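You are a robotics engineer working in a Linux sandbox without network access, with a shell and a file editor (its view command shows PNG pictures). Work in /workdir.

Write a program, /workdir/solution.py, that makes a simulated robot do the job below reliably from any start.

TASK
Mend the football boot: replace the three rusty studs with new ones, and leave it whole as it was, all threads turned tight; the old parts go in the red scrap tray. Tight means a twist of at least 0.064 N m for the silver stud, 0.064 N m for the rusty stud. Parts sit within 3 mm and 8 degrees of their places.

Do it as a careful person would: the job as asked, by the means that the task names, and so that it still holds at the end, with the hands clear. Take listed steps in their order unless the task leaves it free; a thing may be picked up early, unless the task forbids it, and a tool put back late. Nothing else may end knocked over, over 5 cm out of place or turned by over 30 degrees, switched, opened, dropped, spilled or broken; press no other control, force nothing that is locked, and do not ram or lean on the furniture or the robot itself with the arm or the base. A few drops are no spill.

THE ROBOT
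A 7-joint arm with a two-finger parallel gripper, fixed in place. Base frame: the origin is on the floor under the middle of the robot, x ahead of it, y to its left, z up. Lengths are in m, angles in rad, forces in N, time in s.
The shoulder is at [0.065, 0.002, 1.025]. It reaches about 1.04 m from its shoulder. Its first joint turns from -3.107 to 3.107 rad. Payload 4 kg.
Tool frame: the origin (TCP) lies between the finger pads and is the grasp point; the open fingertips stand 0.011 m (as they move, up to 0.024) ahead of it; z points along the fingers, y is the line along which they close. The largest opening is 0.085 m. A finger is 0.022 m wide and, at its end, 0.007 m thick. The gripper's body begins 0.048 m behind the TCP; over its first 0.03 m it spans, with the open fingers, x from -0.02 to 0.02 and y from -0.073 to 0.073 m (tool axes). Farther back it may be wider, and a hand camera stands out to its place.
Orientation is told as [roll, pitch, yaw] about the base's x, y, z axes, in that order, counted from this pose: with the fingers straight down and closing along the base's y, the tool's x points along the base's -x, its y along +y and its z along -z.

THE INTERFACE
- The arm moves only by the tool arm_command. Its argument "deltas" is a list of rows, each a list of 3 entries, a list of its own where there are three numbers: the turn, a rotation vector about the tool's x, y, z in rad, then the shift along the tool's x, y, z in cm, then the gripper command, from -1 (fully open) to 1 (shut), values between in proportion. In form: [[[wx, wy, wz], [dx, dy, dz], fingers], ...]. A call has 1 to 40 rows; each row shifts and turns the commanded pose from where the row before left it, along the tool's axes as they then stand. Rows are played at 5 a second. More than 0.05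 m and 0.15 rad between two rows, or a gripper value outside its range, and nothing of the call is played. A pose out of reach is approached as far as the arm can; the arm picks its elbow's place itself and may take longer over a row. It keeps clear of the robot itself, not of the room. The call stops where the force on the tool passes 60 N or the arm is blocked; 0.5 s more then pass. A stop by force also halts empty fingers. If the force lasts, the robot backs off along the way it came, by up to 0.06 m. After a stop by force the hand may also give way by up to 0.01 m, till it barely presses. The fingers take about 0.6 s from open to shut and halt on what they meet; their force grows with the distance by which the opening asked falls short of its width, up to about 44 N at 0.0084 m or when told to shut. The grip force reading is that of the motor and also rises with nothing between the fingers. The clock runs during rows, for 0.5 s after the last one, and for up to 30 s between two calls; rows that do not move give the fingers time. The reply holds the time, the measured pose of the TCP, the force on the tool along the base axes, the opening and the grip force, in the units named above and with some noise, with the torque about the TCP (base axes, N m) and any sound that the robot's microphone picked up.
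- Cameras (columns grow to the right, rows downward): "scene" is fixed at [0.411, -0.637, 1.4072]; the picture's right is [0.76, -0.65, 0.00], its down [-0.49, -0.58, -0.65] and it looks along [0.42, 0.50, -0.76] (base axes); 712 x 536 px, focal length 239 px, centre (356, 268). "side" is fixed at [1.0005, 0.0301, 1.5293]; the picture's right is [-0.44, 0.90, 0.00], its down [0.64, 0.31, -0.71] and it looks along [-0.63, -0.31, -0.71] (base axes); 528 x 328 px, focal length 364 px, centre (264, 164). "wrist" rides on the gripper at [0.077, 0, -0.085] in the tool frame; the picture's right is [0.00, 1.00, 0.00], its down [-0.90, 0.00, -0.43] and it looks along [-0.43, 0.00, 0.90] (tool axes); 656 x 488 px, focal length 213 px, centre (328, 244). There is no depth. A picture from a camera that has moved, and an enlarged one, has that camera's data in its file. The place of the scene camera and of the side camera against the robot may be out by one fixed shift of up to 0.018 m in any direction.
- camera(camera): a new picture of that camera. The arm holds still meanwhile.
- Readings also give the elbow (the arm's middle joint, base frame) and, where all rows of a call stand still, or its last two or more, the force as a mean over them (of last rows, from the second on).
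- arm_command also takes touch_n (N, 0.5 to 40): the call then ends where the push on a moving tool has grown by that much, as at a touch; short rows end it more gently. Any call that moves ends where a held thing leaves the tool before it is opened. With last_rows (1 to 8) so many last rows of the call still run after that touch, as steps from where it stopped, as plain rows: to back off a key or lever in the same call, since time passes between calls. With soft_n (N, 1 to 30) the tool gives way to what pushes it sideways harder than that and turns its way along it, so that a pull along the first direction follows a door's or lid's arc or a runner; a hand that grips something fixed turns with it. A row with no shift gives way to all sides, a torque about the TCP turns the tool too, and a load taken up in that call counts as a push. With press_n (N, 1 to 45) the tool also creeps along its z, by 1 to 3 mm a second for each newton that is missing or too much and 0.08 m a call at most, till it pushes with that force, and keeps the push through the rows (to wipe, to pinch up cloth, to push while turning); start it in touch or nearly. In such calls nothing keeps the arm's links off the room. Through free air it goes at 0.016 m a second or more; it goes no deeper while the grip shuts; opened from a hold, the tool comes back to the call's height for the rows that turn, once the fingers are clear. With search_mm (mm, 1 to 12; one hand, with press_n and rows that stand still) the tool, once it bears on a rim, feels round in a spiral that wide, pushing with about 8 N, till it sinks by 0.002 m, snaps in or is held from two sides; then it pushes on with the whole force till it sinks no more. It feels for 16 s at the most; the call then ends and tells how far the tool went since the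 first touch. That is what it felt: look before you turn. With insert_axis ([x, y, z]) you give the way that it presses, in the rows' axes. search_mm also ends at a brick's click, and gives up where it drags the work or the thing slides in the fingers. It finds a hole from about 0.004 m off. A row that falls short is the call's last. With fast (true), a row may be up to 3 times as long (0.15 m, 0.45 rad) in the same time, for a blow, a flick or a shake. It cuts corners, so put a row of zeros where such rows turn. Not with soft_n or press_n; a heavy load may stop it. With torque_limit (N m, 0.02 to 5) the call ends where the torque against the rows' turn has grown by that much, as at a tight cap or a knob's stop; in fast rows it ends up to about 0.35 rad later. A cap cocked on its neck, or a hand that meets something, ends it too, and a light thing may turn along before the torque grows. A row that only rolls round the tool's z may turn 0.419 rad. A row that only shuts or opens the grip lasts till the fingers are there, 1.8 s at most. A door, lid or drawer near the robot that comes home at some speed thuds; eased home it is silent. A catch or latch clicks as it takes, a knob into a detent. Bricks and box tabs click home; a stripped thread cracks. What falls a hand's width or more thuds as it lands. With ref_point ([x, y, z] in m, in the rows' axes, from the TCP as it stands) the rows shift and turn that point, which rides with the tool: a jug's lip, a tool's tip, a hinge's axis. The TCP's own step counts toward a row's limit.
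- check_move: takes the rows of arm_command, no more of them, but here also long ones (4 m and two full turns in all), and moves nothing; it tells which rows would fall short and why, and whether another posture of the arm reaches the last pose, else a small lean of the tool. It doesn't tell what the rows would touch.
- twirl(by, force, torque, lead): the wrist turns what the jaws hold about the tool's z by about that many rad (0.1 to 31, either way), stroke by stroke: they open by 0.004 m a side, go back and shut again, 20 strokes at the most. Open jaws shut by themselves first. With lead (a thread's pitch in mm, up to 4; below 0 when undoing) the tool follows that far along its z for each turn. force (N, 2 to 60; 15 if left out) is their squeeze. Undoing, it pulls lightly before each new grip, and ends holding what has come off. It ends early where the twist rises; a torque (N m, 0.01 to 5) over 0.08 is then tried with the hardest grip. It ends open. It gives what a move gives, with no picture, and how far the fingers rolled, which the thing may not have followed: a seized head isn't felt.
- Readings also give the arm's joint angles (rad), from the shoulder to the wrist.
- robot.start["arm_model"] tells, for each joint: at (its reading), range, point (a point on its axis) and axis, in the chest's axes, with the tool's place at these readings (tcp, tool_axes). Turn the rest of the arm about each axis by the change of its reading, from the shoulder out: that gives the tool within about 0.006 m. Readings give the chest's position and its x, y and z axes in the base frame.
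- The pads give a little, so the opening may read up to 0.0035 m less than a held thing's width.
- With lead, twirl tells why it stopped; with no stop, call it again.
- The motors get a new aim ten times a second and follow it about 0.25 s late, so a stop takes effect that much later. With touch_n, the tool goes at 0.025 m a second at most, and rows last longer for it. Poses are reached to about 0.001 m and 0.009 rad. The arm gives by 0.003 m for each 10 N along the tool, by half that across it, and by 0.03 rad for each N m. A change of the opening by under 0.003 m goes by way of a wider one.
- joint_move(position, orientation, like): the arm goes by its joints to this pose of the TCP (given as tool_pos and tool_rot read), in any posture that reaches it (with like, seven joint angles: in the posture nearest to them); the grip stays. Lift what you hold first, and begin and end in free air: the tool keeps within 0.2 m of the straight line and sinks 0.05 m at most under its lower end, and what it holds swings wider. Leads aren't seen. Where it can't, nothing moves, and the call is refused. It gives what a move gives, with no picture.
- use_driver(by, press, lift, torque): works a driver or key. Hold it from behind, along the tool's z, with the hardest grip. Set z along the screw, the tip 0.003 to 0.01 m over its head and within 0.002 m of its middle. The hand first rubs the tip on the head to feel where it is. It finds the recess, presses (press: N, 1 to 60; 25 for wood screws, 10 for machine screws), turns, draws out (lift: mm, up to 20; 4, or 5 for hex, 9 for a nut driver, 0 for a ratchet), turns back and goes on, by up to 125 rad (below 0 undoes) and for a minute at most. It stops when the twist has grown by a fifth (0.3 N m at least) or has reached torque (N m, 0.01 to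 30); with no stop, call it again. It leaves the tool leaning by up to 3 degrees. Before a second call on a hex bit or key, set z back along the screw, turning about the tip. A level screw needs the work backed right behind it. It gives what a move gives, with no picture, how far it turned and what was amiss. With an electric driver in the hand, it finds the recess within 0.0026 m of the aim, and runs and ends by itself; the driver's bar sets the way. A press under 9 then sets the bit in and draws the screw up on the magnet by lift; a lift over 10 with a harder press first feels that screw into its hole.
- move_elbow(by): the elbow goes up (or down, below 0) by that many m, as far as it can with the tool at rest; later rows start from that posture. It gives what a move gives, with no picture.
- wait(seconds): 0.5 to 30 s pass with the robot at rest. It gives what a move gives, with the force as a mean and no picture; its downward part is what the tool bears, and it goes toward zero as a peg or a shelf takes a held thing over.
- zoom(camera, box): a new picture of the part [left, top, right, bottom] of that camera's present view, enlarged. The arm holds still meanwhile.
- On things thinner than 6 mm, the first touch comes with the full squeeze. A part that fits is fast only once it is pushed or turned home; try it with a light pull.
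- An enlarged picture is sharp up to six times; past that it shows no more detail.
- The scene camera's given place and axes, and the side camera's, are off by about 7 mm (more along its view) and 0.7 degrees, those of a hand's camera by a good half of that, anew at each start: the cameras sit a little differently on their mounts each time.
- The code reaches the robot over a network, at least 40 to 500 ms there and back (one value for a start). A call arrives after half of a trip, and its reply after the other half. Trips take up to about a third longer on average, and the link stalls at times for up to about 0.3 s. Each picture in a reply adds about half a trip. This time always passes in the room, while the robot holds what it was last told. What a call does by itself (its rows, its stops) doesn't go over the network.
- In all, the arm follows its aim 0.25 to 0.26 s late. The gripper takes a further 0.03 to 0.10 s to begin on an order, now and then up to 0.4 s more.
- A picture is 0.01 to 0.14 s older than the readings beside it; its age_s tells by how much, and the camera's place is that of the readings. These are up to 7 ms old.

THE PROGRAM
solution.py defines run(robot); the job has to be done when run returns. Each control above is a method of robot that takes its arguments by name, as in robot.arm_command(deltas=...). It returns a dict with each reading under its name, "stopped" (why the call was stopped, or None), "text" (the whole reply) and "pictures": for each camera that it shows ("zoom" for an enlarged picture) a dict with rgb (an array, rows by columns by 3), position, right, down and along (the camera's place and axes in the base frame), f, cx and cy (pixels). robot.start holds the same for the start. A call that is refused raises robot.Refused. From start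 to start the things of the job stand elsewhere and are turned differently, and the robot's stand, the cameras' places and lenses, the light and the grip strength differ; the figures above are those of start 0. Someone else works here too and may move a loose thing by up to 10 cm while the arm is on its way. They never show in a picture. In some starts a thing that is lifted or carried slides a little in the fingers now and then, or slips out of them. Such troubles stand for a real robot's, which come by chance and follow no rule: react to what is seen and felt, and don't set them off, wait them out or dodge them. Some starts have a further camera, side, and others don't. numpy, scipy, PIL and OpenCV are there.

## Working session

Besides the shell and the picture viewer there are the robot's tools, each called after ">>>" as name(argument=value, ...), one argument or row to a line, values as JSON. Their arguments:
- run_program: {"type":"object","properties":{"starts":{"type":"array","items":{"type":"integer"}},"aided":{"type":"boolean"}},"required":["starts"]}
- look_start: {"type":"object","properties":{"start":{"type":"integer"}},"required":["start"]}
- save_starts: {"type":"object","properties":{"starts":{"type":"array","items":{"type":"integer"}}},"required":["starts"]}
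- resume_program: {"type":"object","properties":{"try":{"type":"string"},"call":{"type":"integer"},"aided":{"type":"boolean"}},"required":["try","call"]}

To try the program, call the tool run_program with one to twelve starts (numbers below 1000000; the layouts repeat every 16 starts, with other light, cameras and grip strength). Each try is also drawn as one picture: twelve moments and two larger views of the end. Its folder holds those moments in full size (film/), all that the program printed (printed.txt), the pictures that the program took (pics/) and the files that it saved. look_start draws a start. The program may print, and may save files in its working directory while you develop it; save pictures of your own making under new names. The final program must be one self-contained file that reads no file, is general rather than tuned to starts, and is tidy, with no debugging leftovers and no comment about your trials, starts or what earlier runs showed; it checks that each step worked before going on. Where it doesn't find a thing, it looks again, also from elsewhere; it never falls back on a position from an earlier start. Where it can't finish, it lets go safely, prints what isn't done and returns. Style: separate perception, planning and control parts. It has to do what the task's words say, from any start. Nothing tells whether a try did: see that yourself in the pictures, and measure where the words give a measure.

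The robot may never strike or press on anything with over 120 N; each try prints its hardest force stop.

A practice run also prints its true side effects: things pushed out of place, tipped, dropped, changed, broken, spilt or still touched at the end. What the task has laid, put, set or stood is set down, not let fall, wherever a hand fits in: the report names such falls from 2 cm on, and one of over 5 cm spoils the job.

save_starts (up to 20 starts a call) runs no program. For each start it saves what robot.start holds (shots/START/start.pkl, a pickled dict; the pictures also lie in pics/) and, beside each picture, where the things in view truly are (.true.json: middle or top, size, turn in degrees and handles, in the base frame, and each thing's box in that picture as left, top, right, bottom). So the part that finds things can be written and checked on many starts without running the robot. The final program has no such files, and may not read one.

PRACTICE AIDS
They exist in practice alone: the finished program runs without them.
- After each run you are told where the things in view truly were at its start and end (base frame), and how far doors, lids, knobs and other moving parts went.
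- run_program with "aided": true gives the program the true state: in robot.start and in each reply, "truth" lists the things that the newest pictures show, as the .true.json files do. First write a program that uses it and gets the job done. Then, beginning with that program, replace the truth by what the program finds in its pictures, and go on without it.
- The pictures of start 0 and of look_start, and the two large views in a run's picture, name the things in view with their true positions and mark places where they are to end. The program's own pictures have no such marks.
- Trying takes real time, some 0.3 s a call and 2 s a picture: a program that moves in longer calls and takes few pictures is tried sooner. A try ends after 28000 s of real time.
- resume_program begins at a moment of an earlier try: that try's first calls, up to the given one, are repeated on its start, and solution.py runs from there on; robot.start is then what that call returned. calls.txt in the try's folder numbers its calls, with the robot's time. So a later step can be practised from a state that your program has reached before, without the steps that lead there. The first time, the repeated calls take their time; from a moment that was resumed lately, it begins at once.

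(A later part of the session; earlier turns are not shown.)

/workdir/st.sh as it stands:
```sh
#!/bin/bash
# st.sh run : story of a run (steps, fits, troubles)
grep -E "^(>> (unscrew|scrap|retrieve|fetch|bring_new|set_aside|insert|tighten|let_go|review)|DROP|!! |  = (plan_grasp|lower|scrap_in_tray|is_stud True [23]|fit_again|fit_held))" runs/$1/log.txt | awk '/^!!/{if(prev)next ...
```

```bash
cd /workdir; for s in 66 69 77 65; do echo "== $s"; ./st.sh 018_start$s 150 | grep -B4 -E "^!! .*(touched|no longer|no room|slipped)" | grep -v "^>>\|^--" | awk '!(substr($0,1,60) in S){S[substr($0,1,60)]=1; print}' | head -32; done
```

```text
== 66
scrap_in_tray [[32 -5] [-11 10]]
plan_grasp  lean 0.20 held [-6 0 26] clear 18 step -4 spare 97
fit_again 0.24 moved [-3 0 0] [740 89 767] tilt 0.0 true r d=[5 -1 1] tilt 180
!! pick_up a stud is no longer where it was seen
is_stud True 3 0.58 chance 0.12 [687 -275 763] tilt 87.9 true s d=[0 0 0] tilt 90
plan_grasp  lean 0.00 held [0 0 23] clear 11 step 24 spare 284
fit_again 0.01 moved [-3 3 0] [501 30 767] tilt 0.0 true s d=[12 46 1] tilt 129
is_stud True 3 0.69 chance 0.08 [692 -241 767] tilt 0.4 true s d=[-0 -0 1] tilt 0
plan_grasp  lean 0.40 held [1 0 23] clear 21 step -18 spare 14
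fit_again 0.27 moved [0 2 0] [738 21 752] tilt 38.0 true r d=[3 -69 -13] tilt 180
is_stud True 3 0.48 chance 0.15 [740 18 750] tilt 37.9 true r d=[5 -72 -15] tilt 180
plan_grasp  lean 0.70 held [-6 0 23] clear 16 step -18 spare 22
fit_again 0.60 moved [-0 -2 0] [740 16 750] tilt 38.0 true r d=[5 -74 -15] tilt 180
!! pick_up the hand touched something on its way to a stud
is_stud True 3 0.67 chance 0.08 [499 -92 767] tilt 0.1 true s d=[-0 -0 1] tilt 0
plan_grasp  lean 0.56 held [5 -0 23] clear 16 step -16 spare 37
fit_again 0.35 moved [1 4 0] [741 23 752] tilt 38.0 true r d=[6 -67 -13] tilt 180
is_stud True 3 0.47 chance 0.16 [738 19 753] tilt 36.9 true r d=[3 -71 -13] tilt 180
plan_grasp  lean 0.41 held [-4 0 23] clear 16 step -15 spare 33
fit_again 0.44 moved [-0 -1 0] [738 18 753] tilt 38.0 true r d=[3 -72 -13] tilt 180
is_stud True 3 0.72 chance 0.07 [543 -113 767] tilt 170.7 true s d=[-0 -0 0] tilt 170
plan_grasp  lean 0.10 held [5 -0 22] clear 22 step -16 spare 23
fit_again 0.48 moved [1 -0 0] [740 18 751] tilt 38.0 true r d=[5 -72 -14] tilt 180
is_stud True 3 0.54 chance 0.22 [734 90 766] tilt 178.7 true r d=[-0 -0 0] tilt 180
is_stud True 3 0.49 chance 0.15 [739 18 750] tilt 37.0 true r d=[4 -72 -15] tilt 180
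plan_grasp  lean 0.14 held [-6 0 22] clear 21 step -15 spare 28
fit_again 0.65 moved [-0 0 0] [739 18 750] tilt 38.0 true r d=[4 -72 -15] tilt 180
is_stud True 3 0.67 chance 0.09 [505 -271 767] tilt 0.4 true s d=[-0 -0 1] tilt 0
plan_grasp  lean 0.41 held [-4 0 23] clear 23 step -18 spare 31
fit_again 0.52 moved [0 -1 0] [740 17 749] tilt 38.0 true r d=[5 -73 -16] tilt 180
is_stud True 3 0.47 chance 0.17 [734 89 766] tilt 138.9 true r d=[-0 -1 0] tilt 180
is_stud True 3 0.51 chance 0.16 [740 18 750] tilt 39.6 true r d=[5 -72 -15] tilt 180
== 69
scrap_in_tray [[36 0] [2 2]]
is_stud True 3 0.74 chance 0.12 [538 -444 749] tilt 90.1 true r d=[-0 0 0] tilt 90
plan_grasp END lean 0.00 held [6 -6 18] clear 30 step 4 spare 86
fit_again 0.03 moved [3 0 0] [541 -443 749] tilt 90.0 true r d=[51 52 0] tilt 90
!! pick_up a stud is no longer where it was seen
plan_grasp  lean 0.80 held [0 0 25] clear 24 step -21 spare 116
fit_again 0.60 moved [-0 -0 0] [197 -783 750] tilt 90.0 true s d=[-0 0 1] tilt 90
!! pick_up the hand touched something on its way to a stud
== 77
is_stud True 3 0.57 chance 0.12 [271 -666 764] tilt 95.4 true s d=[0 0 1] tilt 90
plan_grasp  lean 0.80 held [-2 0 22] clear 6 step -4 spare 7
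fit_again 0.56 moved [0 0 0] [271 -666 764] tilt 90.0 true s d=[0 0 1] tilt 90
!! pick_up the hand touched something on its way to a stud
is_stud True 3 0.56 chance 0.13 [271 -666 763] tilt 95.2 true s d=[0 0 0] tilt 90
plan_grasp END lean 0.00 held [-6 6 18] clear 30 step -3 spare 27
fit_again 0.71 moved [0 0 0] [271 -666 763] tilt 90.0 true s d=[0 0 0] tilt 90
fit_again 0.78 moved [0 -0 0] [389 -436 766] tilt 180.0 true s d=[0 0 0] tilt 180
fit_held 0.69 p [-4 0 17] was [-2 0 16] slant 2.393 was 2.343 [366 -435 787] tilt 177.1 true s d=[0 0 -1] tilt 180
!! set_aside there is no room to set a stud down
== 65
is_stud True 3 0.53 chance 0.20 [276 -566 763] tilt 89.0 true s d=[0 -0 0] tilt 90
plan_grasp END lean 0.00 held [-6 6 18] clear 9 step -3 spare 125
fit_again 0.68 moved [0 0 0] [276 -565 763] tilt 90.0 true s d=[0 0 0] tilt 90
!! pick_up the hand touched something on its way to a stud
plan_grasp  lean 0.26 held [-10 0 20] clear 30 step -2 spare 179
fit_again 0.25 moved [4 2 0] [280 -563 763] tilt 90.0 true s d=[-4 -1 0] tilt 90
!! pick_up a stud is no longer where it was seen
```

```bash
cd /workdir; ./st.sh 018_start76 150 | sed -n 5,60p | grep -v "^>>\|fit_again\|is_stud"; grep "plan_placement" runs/018_start76/log.txt | head -8 | cut -c1-100
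```

```text
fit_held 0.74 p [-1 -0 24] was [0 0 23] slant 0.006 was 0.000 [334 -360 929] tilt 0.3 true r d=[-1 0 -0] tilt 0
DROP rusty fast from [-174 73 -22] v [0 0 -49] -> [('r' [-174 74 -115] 0 0.001)]
!! scrap a move was stopped: the held thing left the tool (test)
scrap_in_tray
plan_grasp  lean 0.00 held [0 0 23] clear 12 step 16 spare 155
fit_held 0.72 p [-1 0 23] was [-0 -0 22] slant 0.002 was 0.002 [559 -284 797] tilt 0.1 true r d=[-0 1 0] tilt 1
fit_held 0.66 p [-1 -0 23] was [-1 0 23] slant 0.002 was 0.002 [448 -475 802] tilt 0.2 true r d=[-0 0 -0] tilt 1
lower -0.3
scrap_in_tray [[-1 0]]
fit_held 0.70 p [-1 0 24] was [0 0 23] slant 0.001 was 0.000 [377 -400 929] tilt 0.3 true r d=[-1 0 0] tilt 0
DROP rusty fast from [-177 130 -23] v [0 0 -49] -> [('r' [-178 130 -115] 0 0.001)]
!! scrap a move was stopped: the held thing left the tool (test)
scrap_in_tray [[-1 0]]
plan_grasp  lean 0.40 held [-1 0 26] clear 22 step -1 spare 228
fit_held 0.59 p [-2 0 27] was [-1 -0 26] slant 0.400 was 0.398 [590 -314 796] tilt 0.1 true r d=[-0 0 0] tilt 2
fit_held 0.56 p [-2 -0 26] was [-2 0 27] slant 0.397 was 0.400 [471 -451 804] tilt 22.8 true r d=[0 0 -0] tilt 23
lower -0.4
scrap_in_tray [[-21 -1] [14 -3]]
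fit_held 0.70 p [-1 -0 26] was [0 0 23] slant 0.004 was 0.000 [297 -397 929] tilt 0.3 true r d=[-0 0 0] tilt 1
DROP rusty fast from [191 97 68] v [-2 -36 0] -> [('r' [196 100 -115] 0 0.005)]
!! scrap a move was stopped: the held thing left the tool (test)
scrap_in_tray [[1 -37] [-28 -40]]
plan_grasp  lean 0.00 held [0 0 23] clear 30 step 25 spare 122
fit_held 0.71 p [-0 0 23] was [-0 0 23] slant 0.001 was 0.002 [306 -556 799] tilt 0.1 true r d=[-1 0 -0] tilt 2
fit_held 0.57 p [-0 0 23] was [-0 0 23] slant 0.007 was 0.001 [439 -466 802] tilt 0.5 true r d=[-0 1 0] tilt 2
lower 0.3
scrap_in_tray [[2 -36] [-28 -40] [0 -17]]
plan_grasp  lean 0.00 held [0 0 23] clear 17 step 19 spare 368
fit_held 0.64 p [-0 0 24] was [0 -0 23] slant 0.006 was 0.004 [341 -225 797] tilt 0.3 true s d=[-0 -0 0] tilt 1
DROP silver slow from [-42 -86 62] v [12 -41 0] -> [('s' [-39 -84 -115] 0 0.004)]
!! bring_new a move was stopped: the held thing left the tool (test)
  = plan_placement ('as held', [448.9, -475.0, 758.6], np.float64(2.36)) 0.9s
  = plan_placement ('as held', [448.8, -474.9, 758.6], np.float64(2.09)) 0.9s
  = plan_placement ('as held', [471.7, -452.7, 758.6], np.float64(3.93)) 2.2s
  = plan_placement ('as held', [471.7, -452.7, 758.6], np.float64(0.79)) 2.1s
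  = plan_placement ('as held', [459.4, -439.7, 758.6], np.float64(1.31)) 1.7s
  = plan_placement ('as held', [439.8, -466.3, 758.6], np.float64(2.36)) 0.1s
  = plan_placement ('upright', [374.9, -397.1, 881.6], np.float64(2.36)) 0.1s
  = plan_placement ('upright', [374.7, -397.0, 881.6], np.float64(2.36)) 0.1s
```

```bash
cd /workdir && ls && wc -l parts/*.py && cat mk.sh
```

```text
__pycache__
dev
ev.sh
lg.sh
mk.sh
mont.py
parts
parts_v1
pics
runs
shots
solution.py
st.sh
start0
tr.py
v
  133 parts/00_head.py
   98 parts/10_models.py
  118 parts/20_view.py
  140 parts/21_boot.py
  114 parts/22_tray.py
  239 parts/23_studs.py
  228 parts/30_reach.py
  209 parts/32_grasp.py
  156 parts/40_arm.py
  635 parts/50_job.py
 2070 total
#!/bin/bash
# mk.sh [dev tail files...]
cd /workdir; cat parts/*.py "$@" > solution.py; python3 -m py_compile solution.py && wc -l solution.py
```

```bash
cd /workdir && cat parts/00_head.py parts/10_models.py parts/20_view.py
```

```text
"""Replace the three rusty studs of a football boot with new ones.

The file has four parts: models of the things, perception, planning and control.
The job itself, at the end, strings them together.  Units are m, rad, N and N m.
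"""
import collections
import functools
import itertools
import math
from dataclasses import dataclass

import cv2
import numpy as np
from scipy import ndimage
from scipy.optimize import least_squares
from scipy.spatial.transform import Rotation

MM = 0.001
UP = np.array([0.0, 0.0, 1.0])
FINGERS_DOWN = np.diag([-1.0, 1.0, -1.0])


class Trouble(Exception):
    """A step did not work out."""
    weight = 1                 # how many of the step's attempts that uses up


class NotFound(Trouble):
    """A thorough search has been in vain."""
    weight = 3


def unit(v):
    return np.asarray(v, float) / np.linalg.norm(v)


def wrap(angle):
    return (angle + math.pi) % math.tau - math.pi


def level(azimuth):
    """The horizontal unit vector that points along an azimuth."""
    return np.array([math.cos(azimuth), math.sin(azimuth), 0.0])


def azimuth_of(v):
    return math.atan2(v[1], v[0])


def angle_between(a, b):
    return math.acos(np.clip(a @ b, -1.0, 1.0))


def apart(a, b):
    """The horizontal distance between two points."""
    return math.hypot(a[0] - b[0], a[1] - b[1])


def at_height(point, z):
    return np.array([point[0], point[1], z])


def turn(vector):
    """The rotation matrix of a rotation vector."""
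    return Rotation.from_rotvec(vector).as_matrix()


def turn_vector(matrix):
    return Rotation.from_matrix(matrix).as_rotvec()


def swing(a, b):
    """The rotation vector that takes the unit vector a to b by the shortest way."""
    normal = np.cross(a, b)
    size = np.linalg.norm(normal)
    if size < 1e-9:
        return np.array([angle_between(a, b), 0.0, 0.0])
    return normal / size * angle_between(a, b)


def grid(xs, ys, z=0.0):
    """An array (rows, columns, 3) of points on a horizontal plane."""
    x, y = np.meshgrid(xs, ys)
    return np.stack([x, y, np.full_like(x, z, dtype=float)], axis=-1)


def square(span):
    """Horizontal shifts of up to `span` mm, 1 mm apart."""
    return grid(*[np.arange(-span, span + 1) * MM] * 2)


@dataclass(frozen=True, eq=False)
class Pose:
    """A place p and a rotation matrix R."""
    p: np.ndarray
    R: np.ndarray

    @staticmethod
    def flat(p, heading=0.0):
        return Pose(np.asarray(p, float), turn(heading * UP))

    @staticmethod
    def along(p, axis):
        return Pose(np.asarray(p, float), turn(swing(UP, axis)))

    @property
    def axis(self):
        return self.R[:, 2]

    @property
    def heading(self):
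        return azimuth_of(self.R[:, 0])

    def apply(self, points):
        return points @ self.R.T + self.p

    def local(self, points):
        return (points - self.p) @ self.R

    def shifted(self, by):
        return Pose(self.p + by, self.R)

    def inverse(self):
        return Pose(-self.p @ self.R, self.R.T)

    def gap(self, other):
        """The distance to another pose, in which a turn counts with a lever of 15 cm."""
        return np.linalg.norm(other.p - self.p) + 0.15 * np.linalg.norm(turn_vector(self.R.T @ other.R))

    def __matmul__(self, other):
        return Pose(self.apply(other.p), self.R @ other.R)


# ======================================================================================
# Models: the shapes of the things and of the hand
# ======================================================================================

def lathe(profile, count=36):
    """Points on the solid that a profile of (height, radius) pairs in mm sweeps about z."""
    a = np.arange(count) * math.tau / count
    return MM * np.vstack([np.column_stack([r * np.cos(a), r * np.sin(a), np.full(count, z)])
                           for z, r in profile])


def cuboid(xs, ys, zs, spacing):
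    """Points on the faces of a box that is given by its spans in mm."""
    ticks = [np.linspace(a, b, 2 + int(abs(b - a) / spacing)) for a, b in (xs, ys, zs)]
    points = np.array(list(itertools.product(*ticks)))
    on_face = (points == points.min(axis=0)) | (points == points.max(axis=0))
    return MM * points[on_face.any(axis=1)]


# A stud's frame: the origin is under the middle of its head, z runs to the head's top.
STUD_RADIUS = 9.4 * MM
STUD_WAIST = 9.3 * MM          # the height of the head's straight part, which is gripped
STUD_HEIGHT = 18 * MM
SHANK_LENGTH = 6 * MM
THREAD_PITCH_MM = 0.8
THREAD_TURN = 6 * math.tau     # from the thread's first bite to the seat
HEAD = lathe([(0, 9.25), (9, 9.25), (15.7, 6.9), (18, 5.1)])
HEAD_TOP = lathe([(18, 5.1)])
HEAD_BASE = lathe([(0, 9.25)])
SHANK = lathe([(0, 2.4), (-6, 2.4)], 16)
SHANK_CORE = lathe([(-1.5, 1.3), (-3, 1.3), (-4.5, 1.3)], 6)
STUD = np.vstack([HEAD[::3], SHANK[::2]])
STUD_MIDDLE = 6 * MM * UP
RESTING_TILTS = np.radians([0, 38, 90, 109.5, 180])    # on its shank, rim, waist, taper or top
PROPPED_TILTS = np.radians([20, 63, 135])              # against some other thing

# The boot's frame: the origin is level with the sockets' rims, x runs to the toe.
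SOCKETS = MM * np.array([(-94, -20, 0), (-94, 20, 0), (36, -30, 0), (36, 31, 0),
                         (93, -21, 0), (93, 19, 0)])
SOCKET_RING = lathe([(-2, 10.45), (-0.6, 10.45), (0, 9.75)])
SOLE_LEVEL = -2.4 * MM
STRIPE_MIDDLE = np.array([-26.5 * MM, 5 * MM, SOLE_LEVEL])
STRIPE_LENGTH = 77.7 * MM
STRIPE = np.vstack([STRIPE_MIDDLE + lathe([(0, 7)]) + [end * 31.85 * MM, 0, 0]
                    for end in (-1, 1)])
SOLE_EDGES = MM * np.array([       # x, left edge, right edge
    (-138, 0, 0), (-130, 19, -19), (-120, 27, -27), (-100, 33, -33), (-60, 34, -30),
    (-20, 37, -27), (0, 40, -32), (40, 46, -45), (60, 46, -47), (80, 41, -45),
    (100, 33, -37), (120, 21, -25), (138, 0, 0)])

# The board that the boot stands on, across the boot's frame, and the levels in that frame.
BOARD_MIDDLE = -20 * MM
BOARD_HALF_WIDTH = 150 * MM
PLATE_LEVEL = -117 * MM
BOARD_LEVEL = -127 * MM
TABLE_LEVEL = -141 * MM

# The tray's frame: the origin is under the middle of its floor, x runs along it.
TRAY_HALF = MM * np.array([65, 55])
TRAY_FLOOR = 4 * MM
TRAY_RIM = 28 * MM

# The hand, in the tool frame.
FULL_OPENING = 85 * MM
PAD_HALF_WIDTH = 11 * MM
CAMERA = Pose(np.array([0.077, 0.0, -0.085]),
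              np.array([[0.0, -0.9028, -0.43], [1.0, 0.0, 0.0], [0.0, -0.43, 0.9028]]))
PALM = cuboid((-20, 20), (-43, 43), (-100, -48), 14)
HAND_BODY = np.vstack([
    PALM,
    cuboid((-55, -32), (-18, 18), (-120, -83), 12),
    cuboid((65, 98), (-22, 22), (-115, -83), 12),
    cuboid((35, 78), (-45, 45), (-165, -143), 20),
    lathe([(z, 38) for z in range(-100, -150, -15)], 16),
    lathe([(z, 48) for z in range(-160, -370, -25)], 12)])


def fingertip(opening):
    """How far the fingertips stand ahead of the TCP."""
    return (24 - 13 * (opening / FULL_OPENING) ** 2) * MM


def finger_parts(opening):
    """The convex parts of both fingers at an opening: pads, their backing and the links."""
    h, tip = opening / 2 / MM, fingertip(opening) / MM
    parts = [cuboid((-11, 11), (h, h + 7), (tip - 38, tip), 5),
             cuboid((-11, 11), (h + 7, h + 13), (tip - 38, tip - 5.5), 8),
             cuboid((-14, 14), (h, h + 28), (tip - 58, tip - 38), 10),
             cuboid((-18, 18), (10, 64 + h / 4), (-80, tip - 62), 14)]
    return parts + [part * [1, -1, 1] for part in parts]


def hand_points(opening, held=None):
    """Points on the hand, and on the stud that it holds."""
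    parts = finger_parts(opening) + [HAND_BODY]
    return np.vstack(parts if held is None else parts + [held.apply(STUD)])




# ======================================================================================
# Perception: pictures and outlines
# ======================================================================================

class View:
    """A picture from the hand's camera.  `mount` is the camera's mounting error in its
    own axes: three shifts and a rotation vector."""

    def __init__(self, picture, mount, tool=None, opening=FULL_OPENING):
        self.picture = picture
        self.tool = tool
        self.opening = opening
        self.rgb = np.asarray(picture["rgb"], np.float32)
        self.f = picture["f"]
        self.centre = np.array([picture["cx"], picture["cy"]]) - 0.5
        self.set_mount(mount)

    def set_mount(self, mount):
        axes = np.array([self.picture[k] for k in ("right", "down", "along")], float)
        self.position = np.asarray(self.picture["position"], float) + mount[:3] @ axes
        self.axes = turn(mount[3:]) @ axes

    def depth(self, points):
        return (points - self.position) @ self.axes[2]

    def project(self, points):
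        c = (points - self.position) @ self.axes.T
        return self.centre + self.f * c[..., :2] / np.maximum(c[..., 2:], 1e-3)

    def ray(self, pixels):
        xy = (np.asarray(pixels, float) - self.centre) / self.f
        return np.concatenate([xy, np.ones_like(xy[..., :1])], axis=-1) @ self.axes

    def on_level(self, pixels, z):
        """Where the rays through these pixels meet the horizontal plane at z."""
        ray = self.ray(pixels)
        return self.position + ray * ((z - self.position[2]) / ray[..., 2:])

    def scale(self, point):
        """Pixels per metre at a point."""
        return self.f / max(self.depth(point), 1e-3)

    def free(self):
        """An image that is 1 where neither the hand nor the picture's border is in the way."""
        free = np.zeros(self.rgb.shape[:2], np.float32)
        free[3:-3, 3:-3] = 1
        for part in finger_parts(self.opening) + [PALM]:
            corners = np.clip(self.project(self.tool.apply(part)), -2e4, 2e4)
            cv2.fillConvexPoly(free, corners[hull_indices(corners)].astype(np.int32), 0)
        margin = 1 + 2 * round(0.8 * MM * self.scale(self.tool.p))
        return cv2.erode(free, np.ones((margin, margin), np.uint8))

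    def shows(self, pixels):
        return sample(self.free, pixels) > 0.5


def sample(image, pixels):
    """Interpolated values of an image at an array of (column, row) places."""
    flat = np.asarray(pixels, np.float32).reshape(-1, 2)
    rows = -(-len(flat) // 1024)
    grid = np.resize(flat, (rows, 1024, 2))
    values = cv2.remap(image, grid, None, cv2.INTER_LINEAR, borderMode=cv2.BORDER_REPLICATE)
    return values.reshape(rows * 1024, -1)[:len(flat)].reshape(pixels.shape[:-1] + image.shape[2:])


def blur(image, sigma):
    return cv2.GaussianBlur(image, (0, 0), sigma)


def hull_indices(pixels):
    return cv2.convexHull(pixels.astype(np.float32), returnPoints=False).ravel()


def outline(view, points, spacing):
    """The outline of a convex solid in a view: points on the solid about `spacing`
    apart, and the outward normals there in the picture."""
    pixels = view.project(points)
    ring = hull_indices(pixels)
    ring = np.append(ring, ring[0])
    steps = np.diff(pixels[ring], axis=0)
    lengths = np.linalg.norm(steps, axis=1) + 1e-9
    run = np.concatenate([[0.0], np.cumsum(lengths)])
    count = max(8, int(run[-1] / (spacing * view.scale(points.mean(axis=0)))))
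    at = (np.arange(count) + 0.5) * run[-1] / count
    k = np.searchsorted(run, at) - 1
    share = ((at - run[k]) / lengths[k])[:, None]
    on_solid = points[ring[k]] * (1 - share) + points[ring[k + 1]] * share
    return on_solid, steps[k][:, ::-1] * [1, -1] / lengths[k, None]


def covered(view, points, pixels, margin=0.0):
    """Which pixels lie within the outline of a convex solid, widened by `margin` pixels."""
    corners = view.project(points)
    corners = corners[hull_indices(corners)]
    steps = np.roll(corners, -1, axis=0) - corners
    normals = steps[:, ::-1] * [1, -1] / (np.linalg.norm(steps, axis=1, keepdims=True) + 1e-9)
    return (pixels @ normals.T - (corners * normals).sum(axis=1)).max(axis=-1) < margin


def find_edges(image, pixels, normals, reach, signed=False):
    """Search along each normal, `reach` pixels either way, for the strongest edge.
    With `signed`, only edges that get brighter outward count.
    Returns the edges' places and strengths."""
    offsets = np.arange(-reach - 1.0, reach + 1.01, 0.5)
    profile = sample(image, pixels[:, None] + offsets[:, None] * normals[:, None])
    slope = profile[:, 2:] - profile[:, :-2]
    if not signed:
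        slope = np.linalg.norm(slope, axis=2)
    offsets = offsets[1:-1]
    best = 1 + np.argmax((slope * (1 - 0.3 * (offsets / reach) ** 2))[:, 1:-1], axis=1)
    before, peak, after = (slope[np.arange(len(best)), best + i] for i in (-1, 0, 1))
    shift = np.clip(0.5 * (before - after) / np.minimum(before - 2 * peak + after, -1e-6), -1, 1)
    return pixels + (offsets[best] + 0.5 * shift)[:, None] * normals, peak
```

```bash
cd /workdir && cat parts/21_boot.py parts/22_tray.py
```

```text
# ======================================================================================
# Perception: the boot
# ======================================================================================

def blueness(rgb):
    return (rgb[..., 2] - rgb[..., 0]) / (rgb[..., 2] + rgb[..., 0] + 20)


def on_sole(points):
    """Which points, given in the boot's frame, lie within the sole's outline."""
    x, left, right = SOLE_EDGES.T
    return ((points[..., 1] < np.interp(points[..., 0], x, left))
            & (points[..., 1] > np.interp(points[..., 0], x, right)))


def sole_likeness(view, boot):
    """How well a pose explains the picture: white on the sole, but not around it."""
    points = grid(np.arange(-0.15, 0.151, 0.005), np.arange(-0.06, 0.061, 0.004), SOLE_LEVEL)
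    points = points[view.shows(view.project(boot.apply(points)))]
    pixels = view.project(boot.apply(points))
    white = on_sole(points)
    for solid in [STRIPE] + [HEAD + socket for socket in SOCKETS]:
        white &= ~covered(view, boot.apply(solid), pixels)
    if white.sum() < 300:
        return 0.0
    return np.corrcoef(white, sample(view.rgb, pixels).min(axis=1) + 1e-3 * pixels[:, 0])[0, 1]


def spot_boot(view):
    """A rough pose of the boot, from the blue stripe on its white sole; or None."""
    labels, count = ndimage.label(blueness(blur(view.rgb, 0.6)) > 0.2)
    found = [(0.6, None)]
    for label in np.flatnonzero(np.bincount(labels.ravel())[1:] > 60) + 1:
        pixels = np.argwhere(labels == label)[:, ::-1]
        if view.ray(pixels)[:, 2].max() > -0.2:
            continue
        points = view.on_level(pixels, view.position[2] - 1.0)
        middle = points.mean(axis=0)
        _, spread, axes = np.linalg.svd(points - middle, full_matrices=False)
        if 3.5 < spread[0] / (spread[1] + 1e-9) < 8:
            drop = 0.278 * STRIPE_LENGTH / (spread[0] / math.sqrt(len(points)))
            middle = view.position + (middle - view.position) * drop
            for forward in (axes[0], -axes[0]):
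                boot = Pose.flat(middle, azimuth_of(forward))
                boot = boot.shifted(-boot.R @ STRIPE_MIDDLE)
                found.append((sole_likeness(view, boot), boot))
    return max(found, key=lambda entry: entry[0])[1]


def boot_edges(view, boot, reach, hidden=()):
    """Edges of the stripe and of the sockets' rings against the white sole.
    Returns the points of the model, the pixels found for them and the normals there,
    and the number of points that were in view."""
    brightness = blur(view.rgb[..., :2].mean(axis=2), 0.8)
    beside = boot.apply(STRIPE_MIDDLE + (STRIPE - STRIPE_MIDDLE) * [1.1, 2.0, 0])
    white = np.percentile(sample(brightness, view.project(beside)), 70)
    solids = [STRIPE] + [SOCKET_RING + socket for socket in SOCKETS]
    points, normals = map(np.vstack, zip(*(outline(view, boot.apply(s), 1.5 * MM) for s in solids)))
    pixels = view.project(points)
    seen = view.shows(pixels)
    for solid in hidden:
        seen &= ~covered(view, solid, pixels, 1.0)
    scale = view.scale(boot.p)
    edges, strength = find_edges(brightness, pixels, normals, max(reach * scale, 2.0), signed=True)
    good = seen & (strength > 0.03 * white)
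    good &= sample(brightness, edges + normals * max(2.0, 1.5 * MM * scale)) > 0.6 * white
    return (boot.local(points[good]), edges[good], normals[good]), seen.sum()


def edge_gaps(view, pose, edges):
    """By how many pixels the edges of a model at a pose miss those that were found."""
    points, pixels, normals = edges
    return ((view.project(pose.apply(points)) - pixels) * normals).sum(axis=1)


def fit_boot(view, boot, studded, held=None, keep_level=True):
    """Refines the boot's pose in one view.  Returns it with its edges and with the share
    of the visible edges that it explains."""
    free = np.array([1, 1, not keep_level, 1]) * MM
    for reach in (6 * MM, 4 * MM, 2 * MM, 1.2 * MM):
        hidden = [boot.apply(HEAD + SOCKETS[k]) for k in studded]
        if held is not None:
            hidden.append((view.tool @ held).apply(1.2 * STUD))
        edges, seen = boot_edges(view, boot, reach, hidden)
        if len(edges[0]) < 25:
            return boot, edges, 0.0

        def moved(x, start=boot):
            return Pose.flat(start.p + (x * free)[:3], start.heading + 10 * (x * free)[3])

        boot = moved(least_squares(lambda x: np.append(edge_gaps(view, moved(x), edges), 0.2 * x),
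                                   np.zeros(4), loss="soft_l1", f_scale=0.5).x)
    close = np.abs(edge_gaps(view, boot, edges)) < max(0.4 * MM * view.scale(boot.p), 0.6)
    return boot, edges, close.sum() / seen


def calibrate(views, rough):
    """The boot's pose and the camera's mounting error, from views from several sides."""
    used, found = [], []
    for view in views:
        boot = spot_boot(view)
        if boot is not None:
            boot, edges, share = fit_boot(view, boot, range(len(SOCKETS)), keep_level=False)
            if share > 0.5:
                used.append(view)
                found.append(edges)
    if len(used) < len(views) - 1:
        return None

    def gaps(x):
        for view in used:
            view.set_mount(x[4:] * MM)
        boot = Pose.flat(rough.p + x[:3] * MM, rough.heading + x[3] * MM)
        return np.concatenate([edge_gaps(v, boot, e) for v, e in zip(used, found)] + [x[4:] / 10])

    fit = least_squares(gaps, np.zeros(10), loss="soft_l1", f_scale=0.5)
    misses = np.split(np.abs(fit.fun), np.cumsum([len(edges[0]) for edges in found]))[:-1]
    if max(np.median(miss) for miss in misses) > 0.7:
        return None
    return Pose.flat(rough.p + fit.x[:3] * MM, rough.heading + fit.x[3] * MM), fit.x[4:] * MM


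def rustiness(rgb):
    return (rgb[..., 0] - rgb[..., 1]) / (rgb[..., 0] + rgb[..., 1] + 10)


def socket_contents(view, boot):
    """For each socket: "rusty", "silver" or "empty"; None where the view doesn't show it."""
    contents = []
    for socket in SOCKETS:
        top, rim = (view.project(boot.apply(socket + lathe([ring]))) for ring in ((18, 3), (0, 7)))
        if view.shows(top).mean() < 0.8 or view.shows(rim).mean() < 0.8:
            contents.append(None)
        elif (blueness(sample(view.rgb, rim)) > 0.2).mean() > 0.6:
            contents.append("empty")
        else:
            contents.append("rusty" if np.median(rustiness(sample(view.rgb, top))) > 0.2 else "silver")
    return contents


# ======================================================================================
# Perception: the tray and the ground
# ======================================================================================

def redness(rgb):
    others = rgb[..., 1:].max(axis=-1)
    return (rgb[..., 0] - others) / (rgb[..., 0] + others + 10)


def browner_than(rgb, red):
    """Which colours are those of rust rather than of the tray, of which `red` is a sample."""
    tint, usual = (np.log((c[..., 1] + 10) / (c[..., 2] + 10)) for c in (rgb, red))
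    return tint > np.median(usual) + 0.26


def red_patches(view, board_z):
    """Red areas that may be the tray or part of it, the largest first.  Each comes as the
    pose that the tray would have, and whether it has the tray's full size."""
    rgb = blur(view.rgb, 0.8)
    red = redness(rgb) > 0.3
    if not red.any():
        return []
    red = ndimage.binary_opening(red & ~browner_than(rgb, rgb[red])).astype(np.uint8)
    patches = []
    for contour in cv2.findContours(red, cv2.RETR_EXTERNAL, cv2.CHAIN_APPROX_NONE)[0]:
        if len(contour) < 40 or view.ray(contour[:, 0])[:, 2].max() > -0.25:
            continue
        rim = (view.on_level(contour[:, 0], board_z + TRAY_RIM)[:, :2] / MM).astype(np.float32)
        area = cv2.contourArea(rim) * MM ** 2 / (4 * TRAY_HALF.prod())
        middle, size, degrees = cv2.minAreaRect(rim)
        heading = math.radians(degrees + 90 * (size[1] > size[0]))
        whole = np.abs(np.sort(size)[::-1] * MM - 2 * TRAY_HALF).max() < 9 * MM
        if 0.3 < area < 2.0:
            patches.append((area, Pose.flat(at_height(np.multiply(middle, MM), board_z), heading), whole))
    return [patch[1:] for patch in sorted(patches, key=lambda patch: -patch[0])]


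def in_tray(tray, point):
    """Whether a point is in the tray or just over it."""
    local = tray.local(point)
    return bool((np.abs(local[:2]) < TRAY_HALF).all() and local[2] < 4 * TRAY_RIM)


def scrap_in_tray(view, tray):
    """The middles of the rusty studs that a view from above shows in the tray."""
    spans = (np.arange(3 * MM - half, half - 3 * MM, MM) for half in TRAY_HALF)
    places = tray.apply(grid(*spans, TRAY_FLOOR + 12 * MM))
    rgb = sample(blur(view.rgb, 1.0), view.project(places))
    brown, middles = browner_than(rgb, rgb).astype(float), []
    while (density := ndimage.gaussian_filter(brown, 5.0, mode="constant")).max() > 0.45:
        middles.append(places.reshape(-1, 3)[density.argmax()])
        brown[np.linalg.norm(places - middles[-1], axis=2) < 12 * MM] = 0
    return middles


def tray_is_there(view, tray):
    """Whether the picture is red all round inside the place where the tray's rim should be."""
    inside = cuboid((-56, 56), (-46, 46), (20, 20), 6)
    pixels = view.project(tray.apply(inside[(np.abs(inside[:, :2]) > [0.05, 0.04]).any(axis=1)]))
    rgb = sample(view.rgb, pixels)[view.shows(pixels)]
    yellowness = np.maximum(rgb[:, 1] - rgb[:, 2], 0) / (rgb[:, 0] + rgb[:, 1] + 10)
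    return len(rgb) > 20 and (redness(rgb) - 1.5 * yellowness > 0.1).mean() > 0.85


def ground_marks(view, points):
    """For a grid of points 1 mm apart: the colour there without its brightness, whether
    there is a sharp edge, and whether the point is in view."""
    pixels = view.project(points)
    image = np.log(sample(blur(view.rgb, 0.4 * MM * view.scale(points.mean(axis=(0, 1)))), pixels) + 10)
    sharp = np.abs(blur(image, 0.7) - blur(image, 2.0)).max(axis=2) > 0.045
    return -np.diff(blur(image, 1.0), axis=2), sharp, view.shows(pixels)


class Steps:
    """Where the ground around a stud has an edge or another colour than just beside it,
    and so may be a step higher, up to `top`."""
    SPAN = 60

    def __init__(self, view, stud, top):
        self.middle = at_height(stud.apply(STUD_MIDDLE), top)
        around = square(self.SPAN)
        points = at_height(self.middle, stud.apply(STUD)[:, 2].min()) + around
        tint, sharp, seen = ground_marks(view, points)
        seen &= ~covered(view, stud.apply(STUD), view.project(points), 3 * MM * view.scale(stud.p))
        beside = seen & (np.linalg.norm(around, axis=2) < 16 * MM)
        usual = np.median(tint[beside], axis=0) if beside.any() else tint
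        other = np.linalg.norm(tint - usual, axis=2) > 0.14
        labels, _ = ndimage.label(seen & (other | sharp), np.ones((3, 3)))
        step = (labels > 0) & (np.bincount(labels.ravel())[labels] > 30)
        step[0, 0] = True
        self.distances = MM * (ndimage.distance_transform_edt(~step)
                               - ndimage.distance_transform_edt(step)).astype(np.float32)

    def clearance(self, points):
        """How far the low ones of some points keep from the steps; negative on a step."""
        low = points[points[:, 2] < self.middle[2] + 1 * MM] - self.middle
        return sample(self.distances, low[:, :2] / MM + self.SPAN).min() if len(low) else math.inf


def open_places(views, boot):
    """Places on the board that the boot stands on with nothing else within 3.5 cm."""
    around = grid(np.arange(-400, 401) * MM, np.arange(-250, 251) * MM, BOARD_LEVEL)
    points = boot.apply(around)
    marks = [ground_marks(view, points) for view in views]
    from_plate = (np.abs(around[..., :2]) - [0.14, 0.06]).max(axis=2)
    beside = (from_plate > 0.01) & (from_plate < 0.04)
    wood = np.median(np.vstack([tint[seen & beside] for tint, _, seen in marks]), axis=0)
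    plain = np.zeros(points.shape[:2], bool)
    for tint, sharp, seen in marks:
        alike = seen & ~sharp & (np.linalg.norm(tint - wood, axis=2) < 0.14)
        plain |= ndimage.distance_transform_edt(np.pad(alike, 1))[1:-1, 1:-1] > 35
    return points[::20, ::20][plain[::20, ::20]]
```

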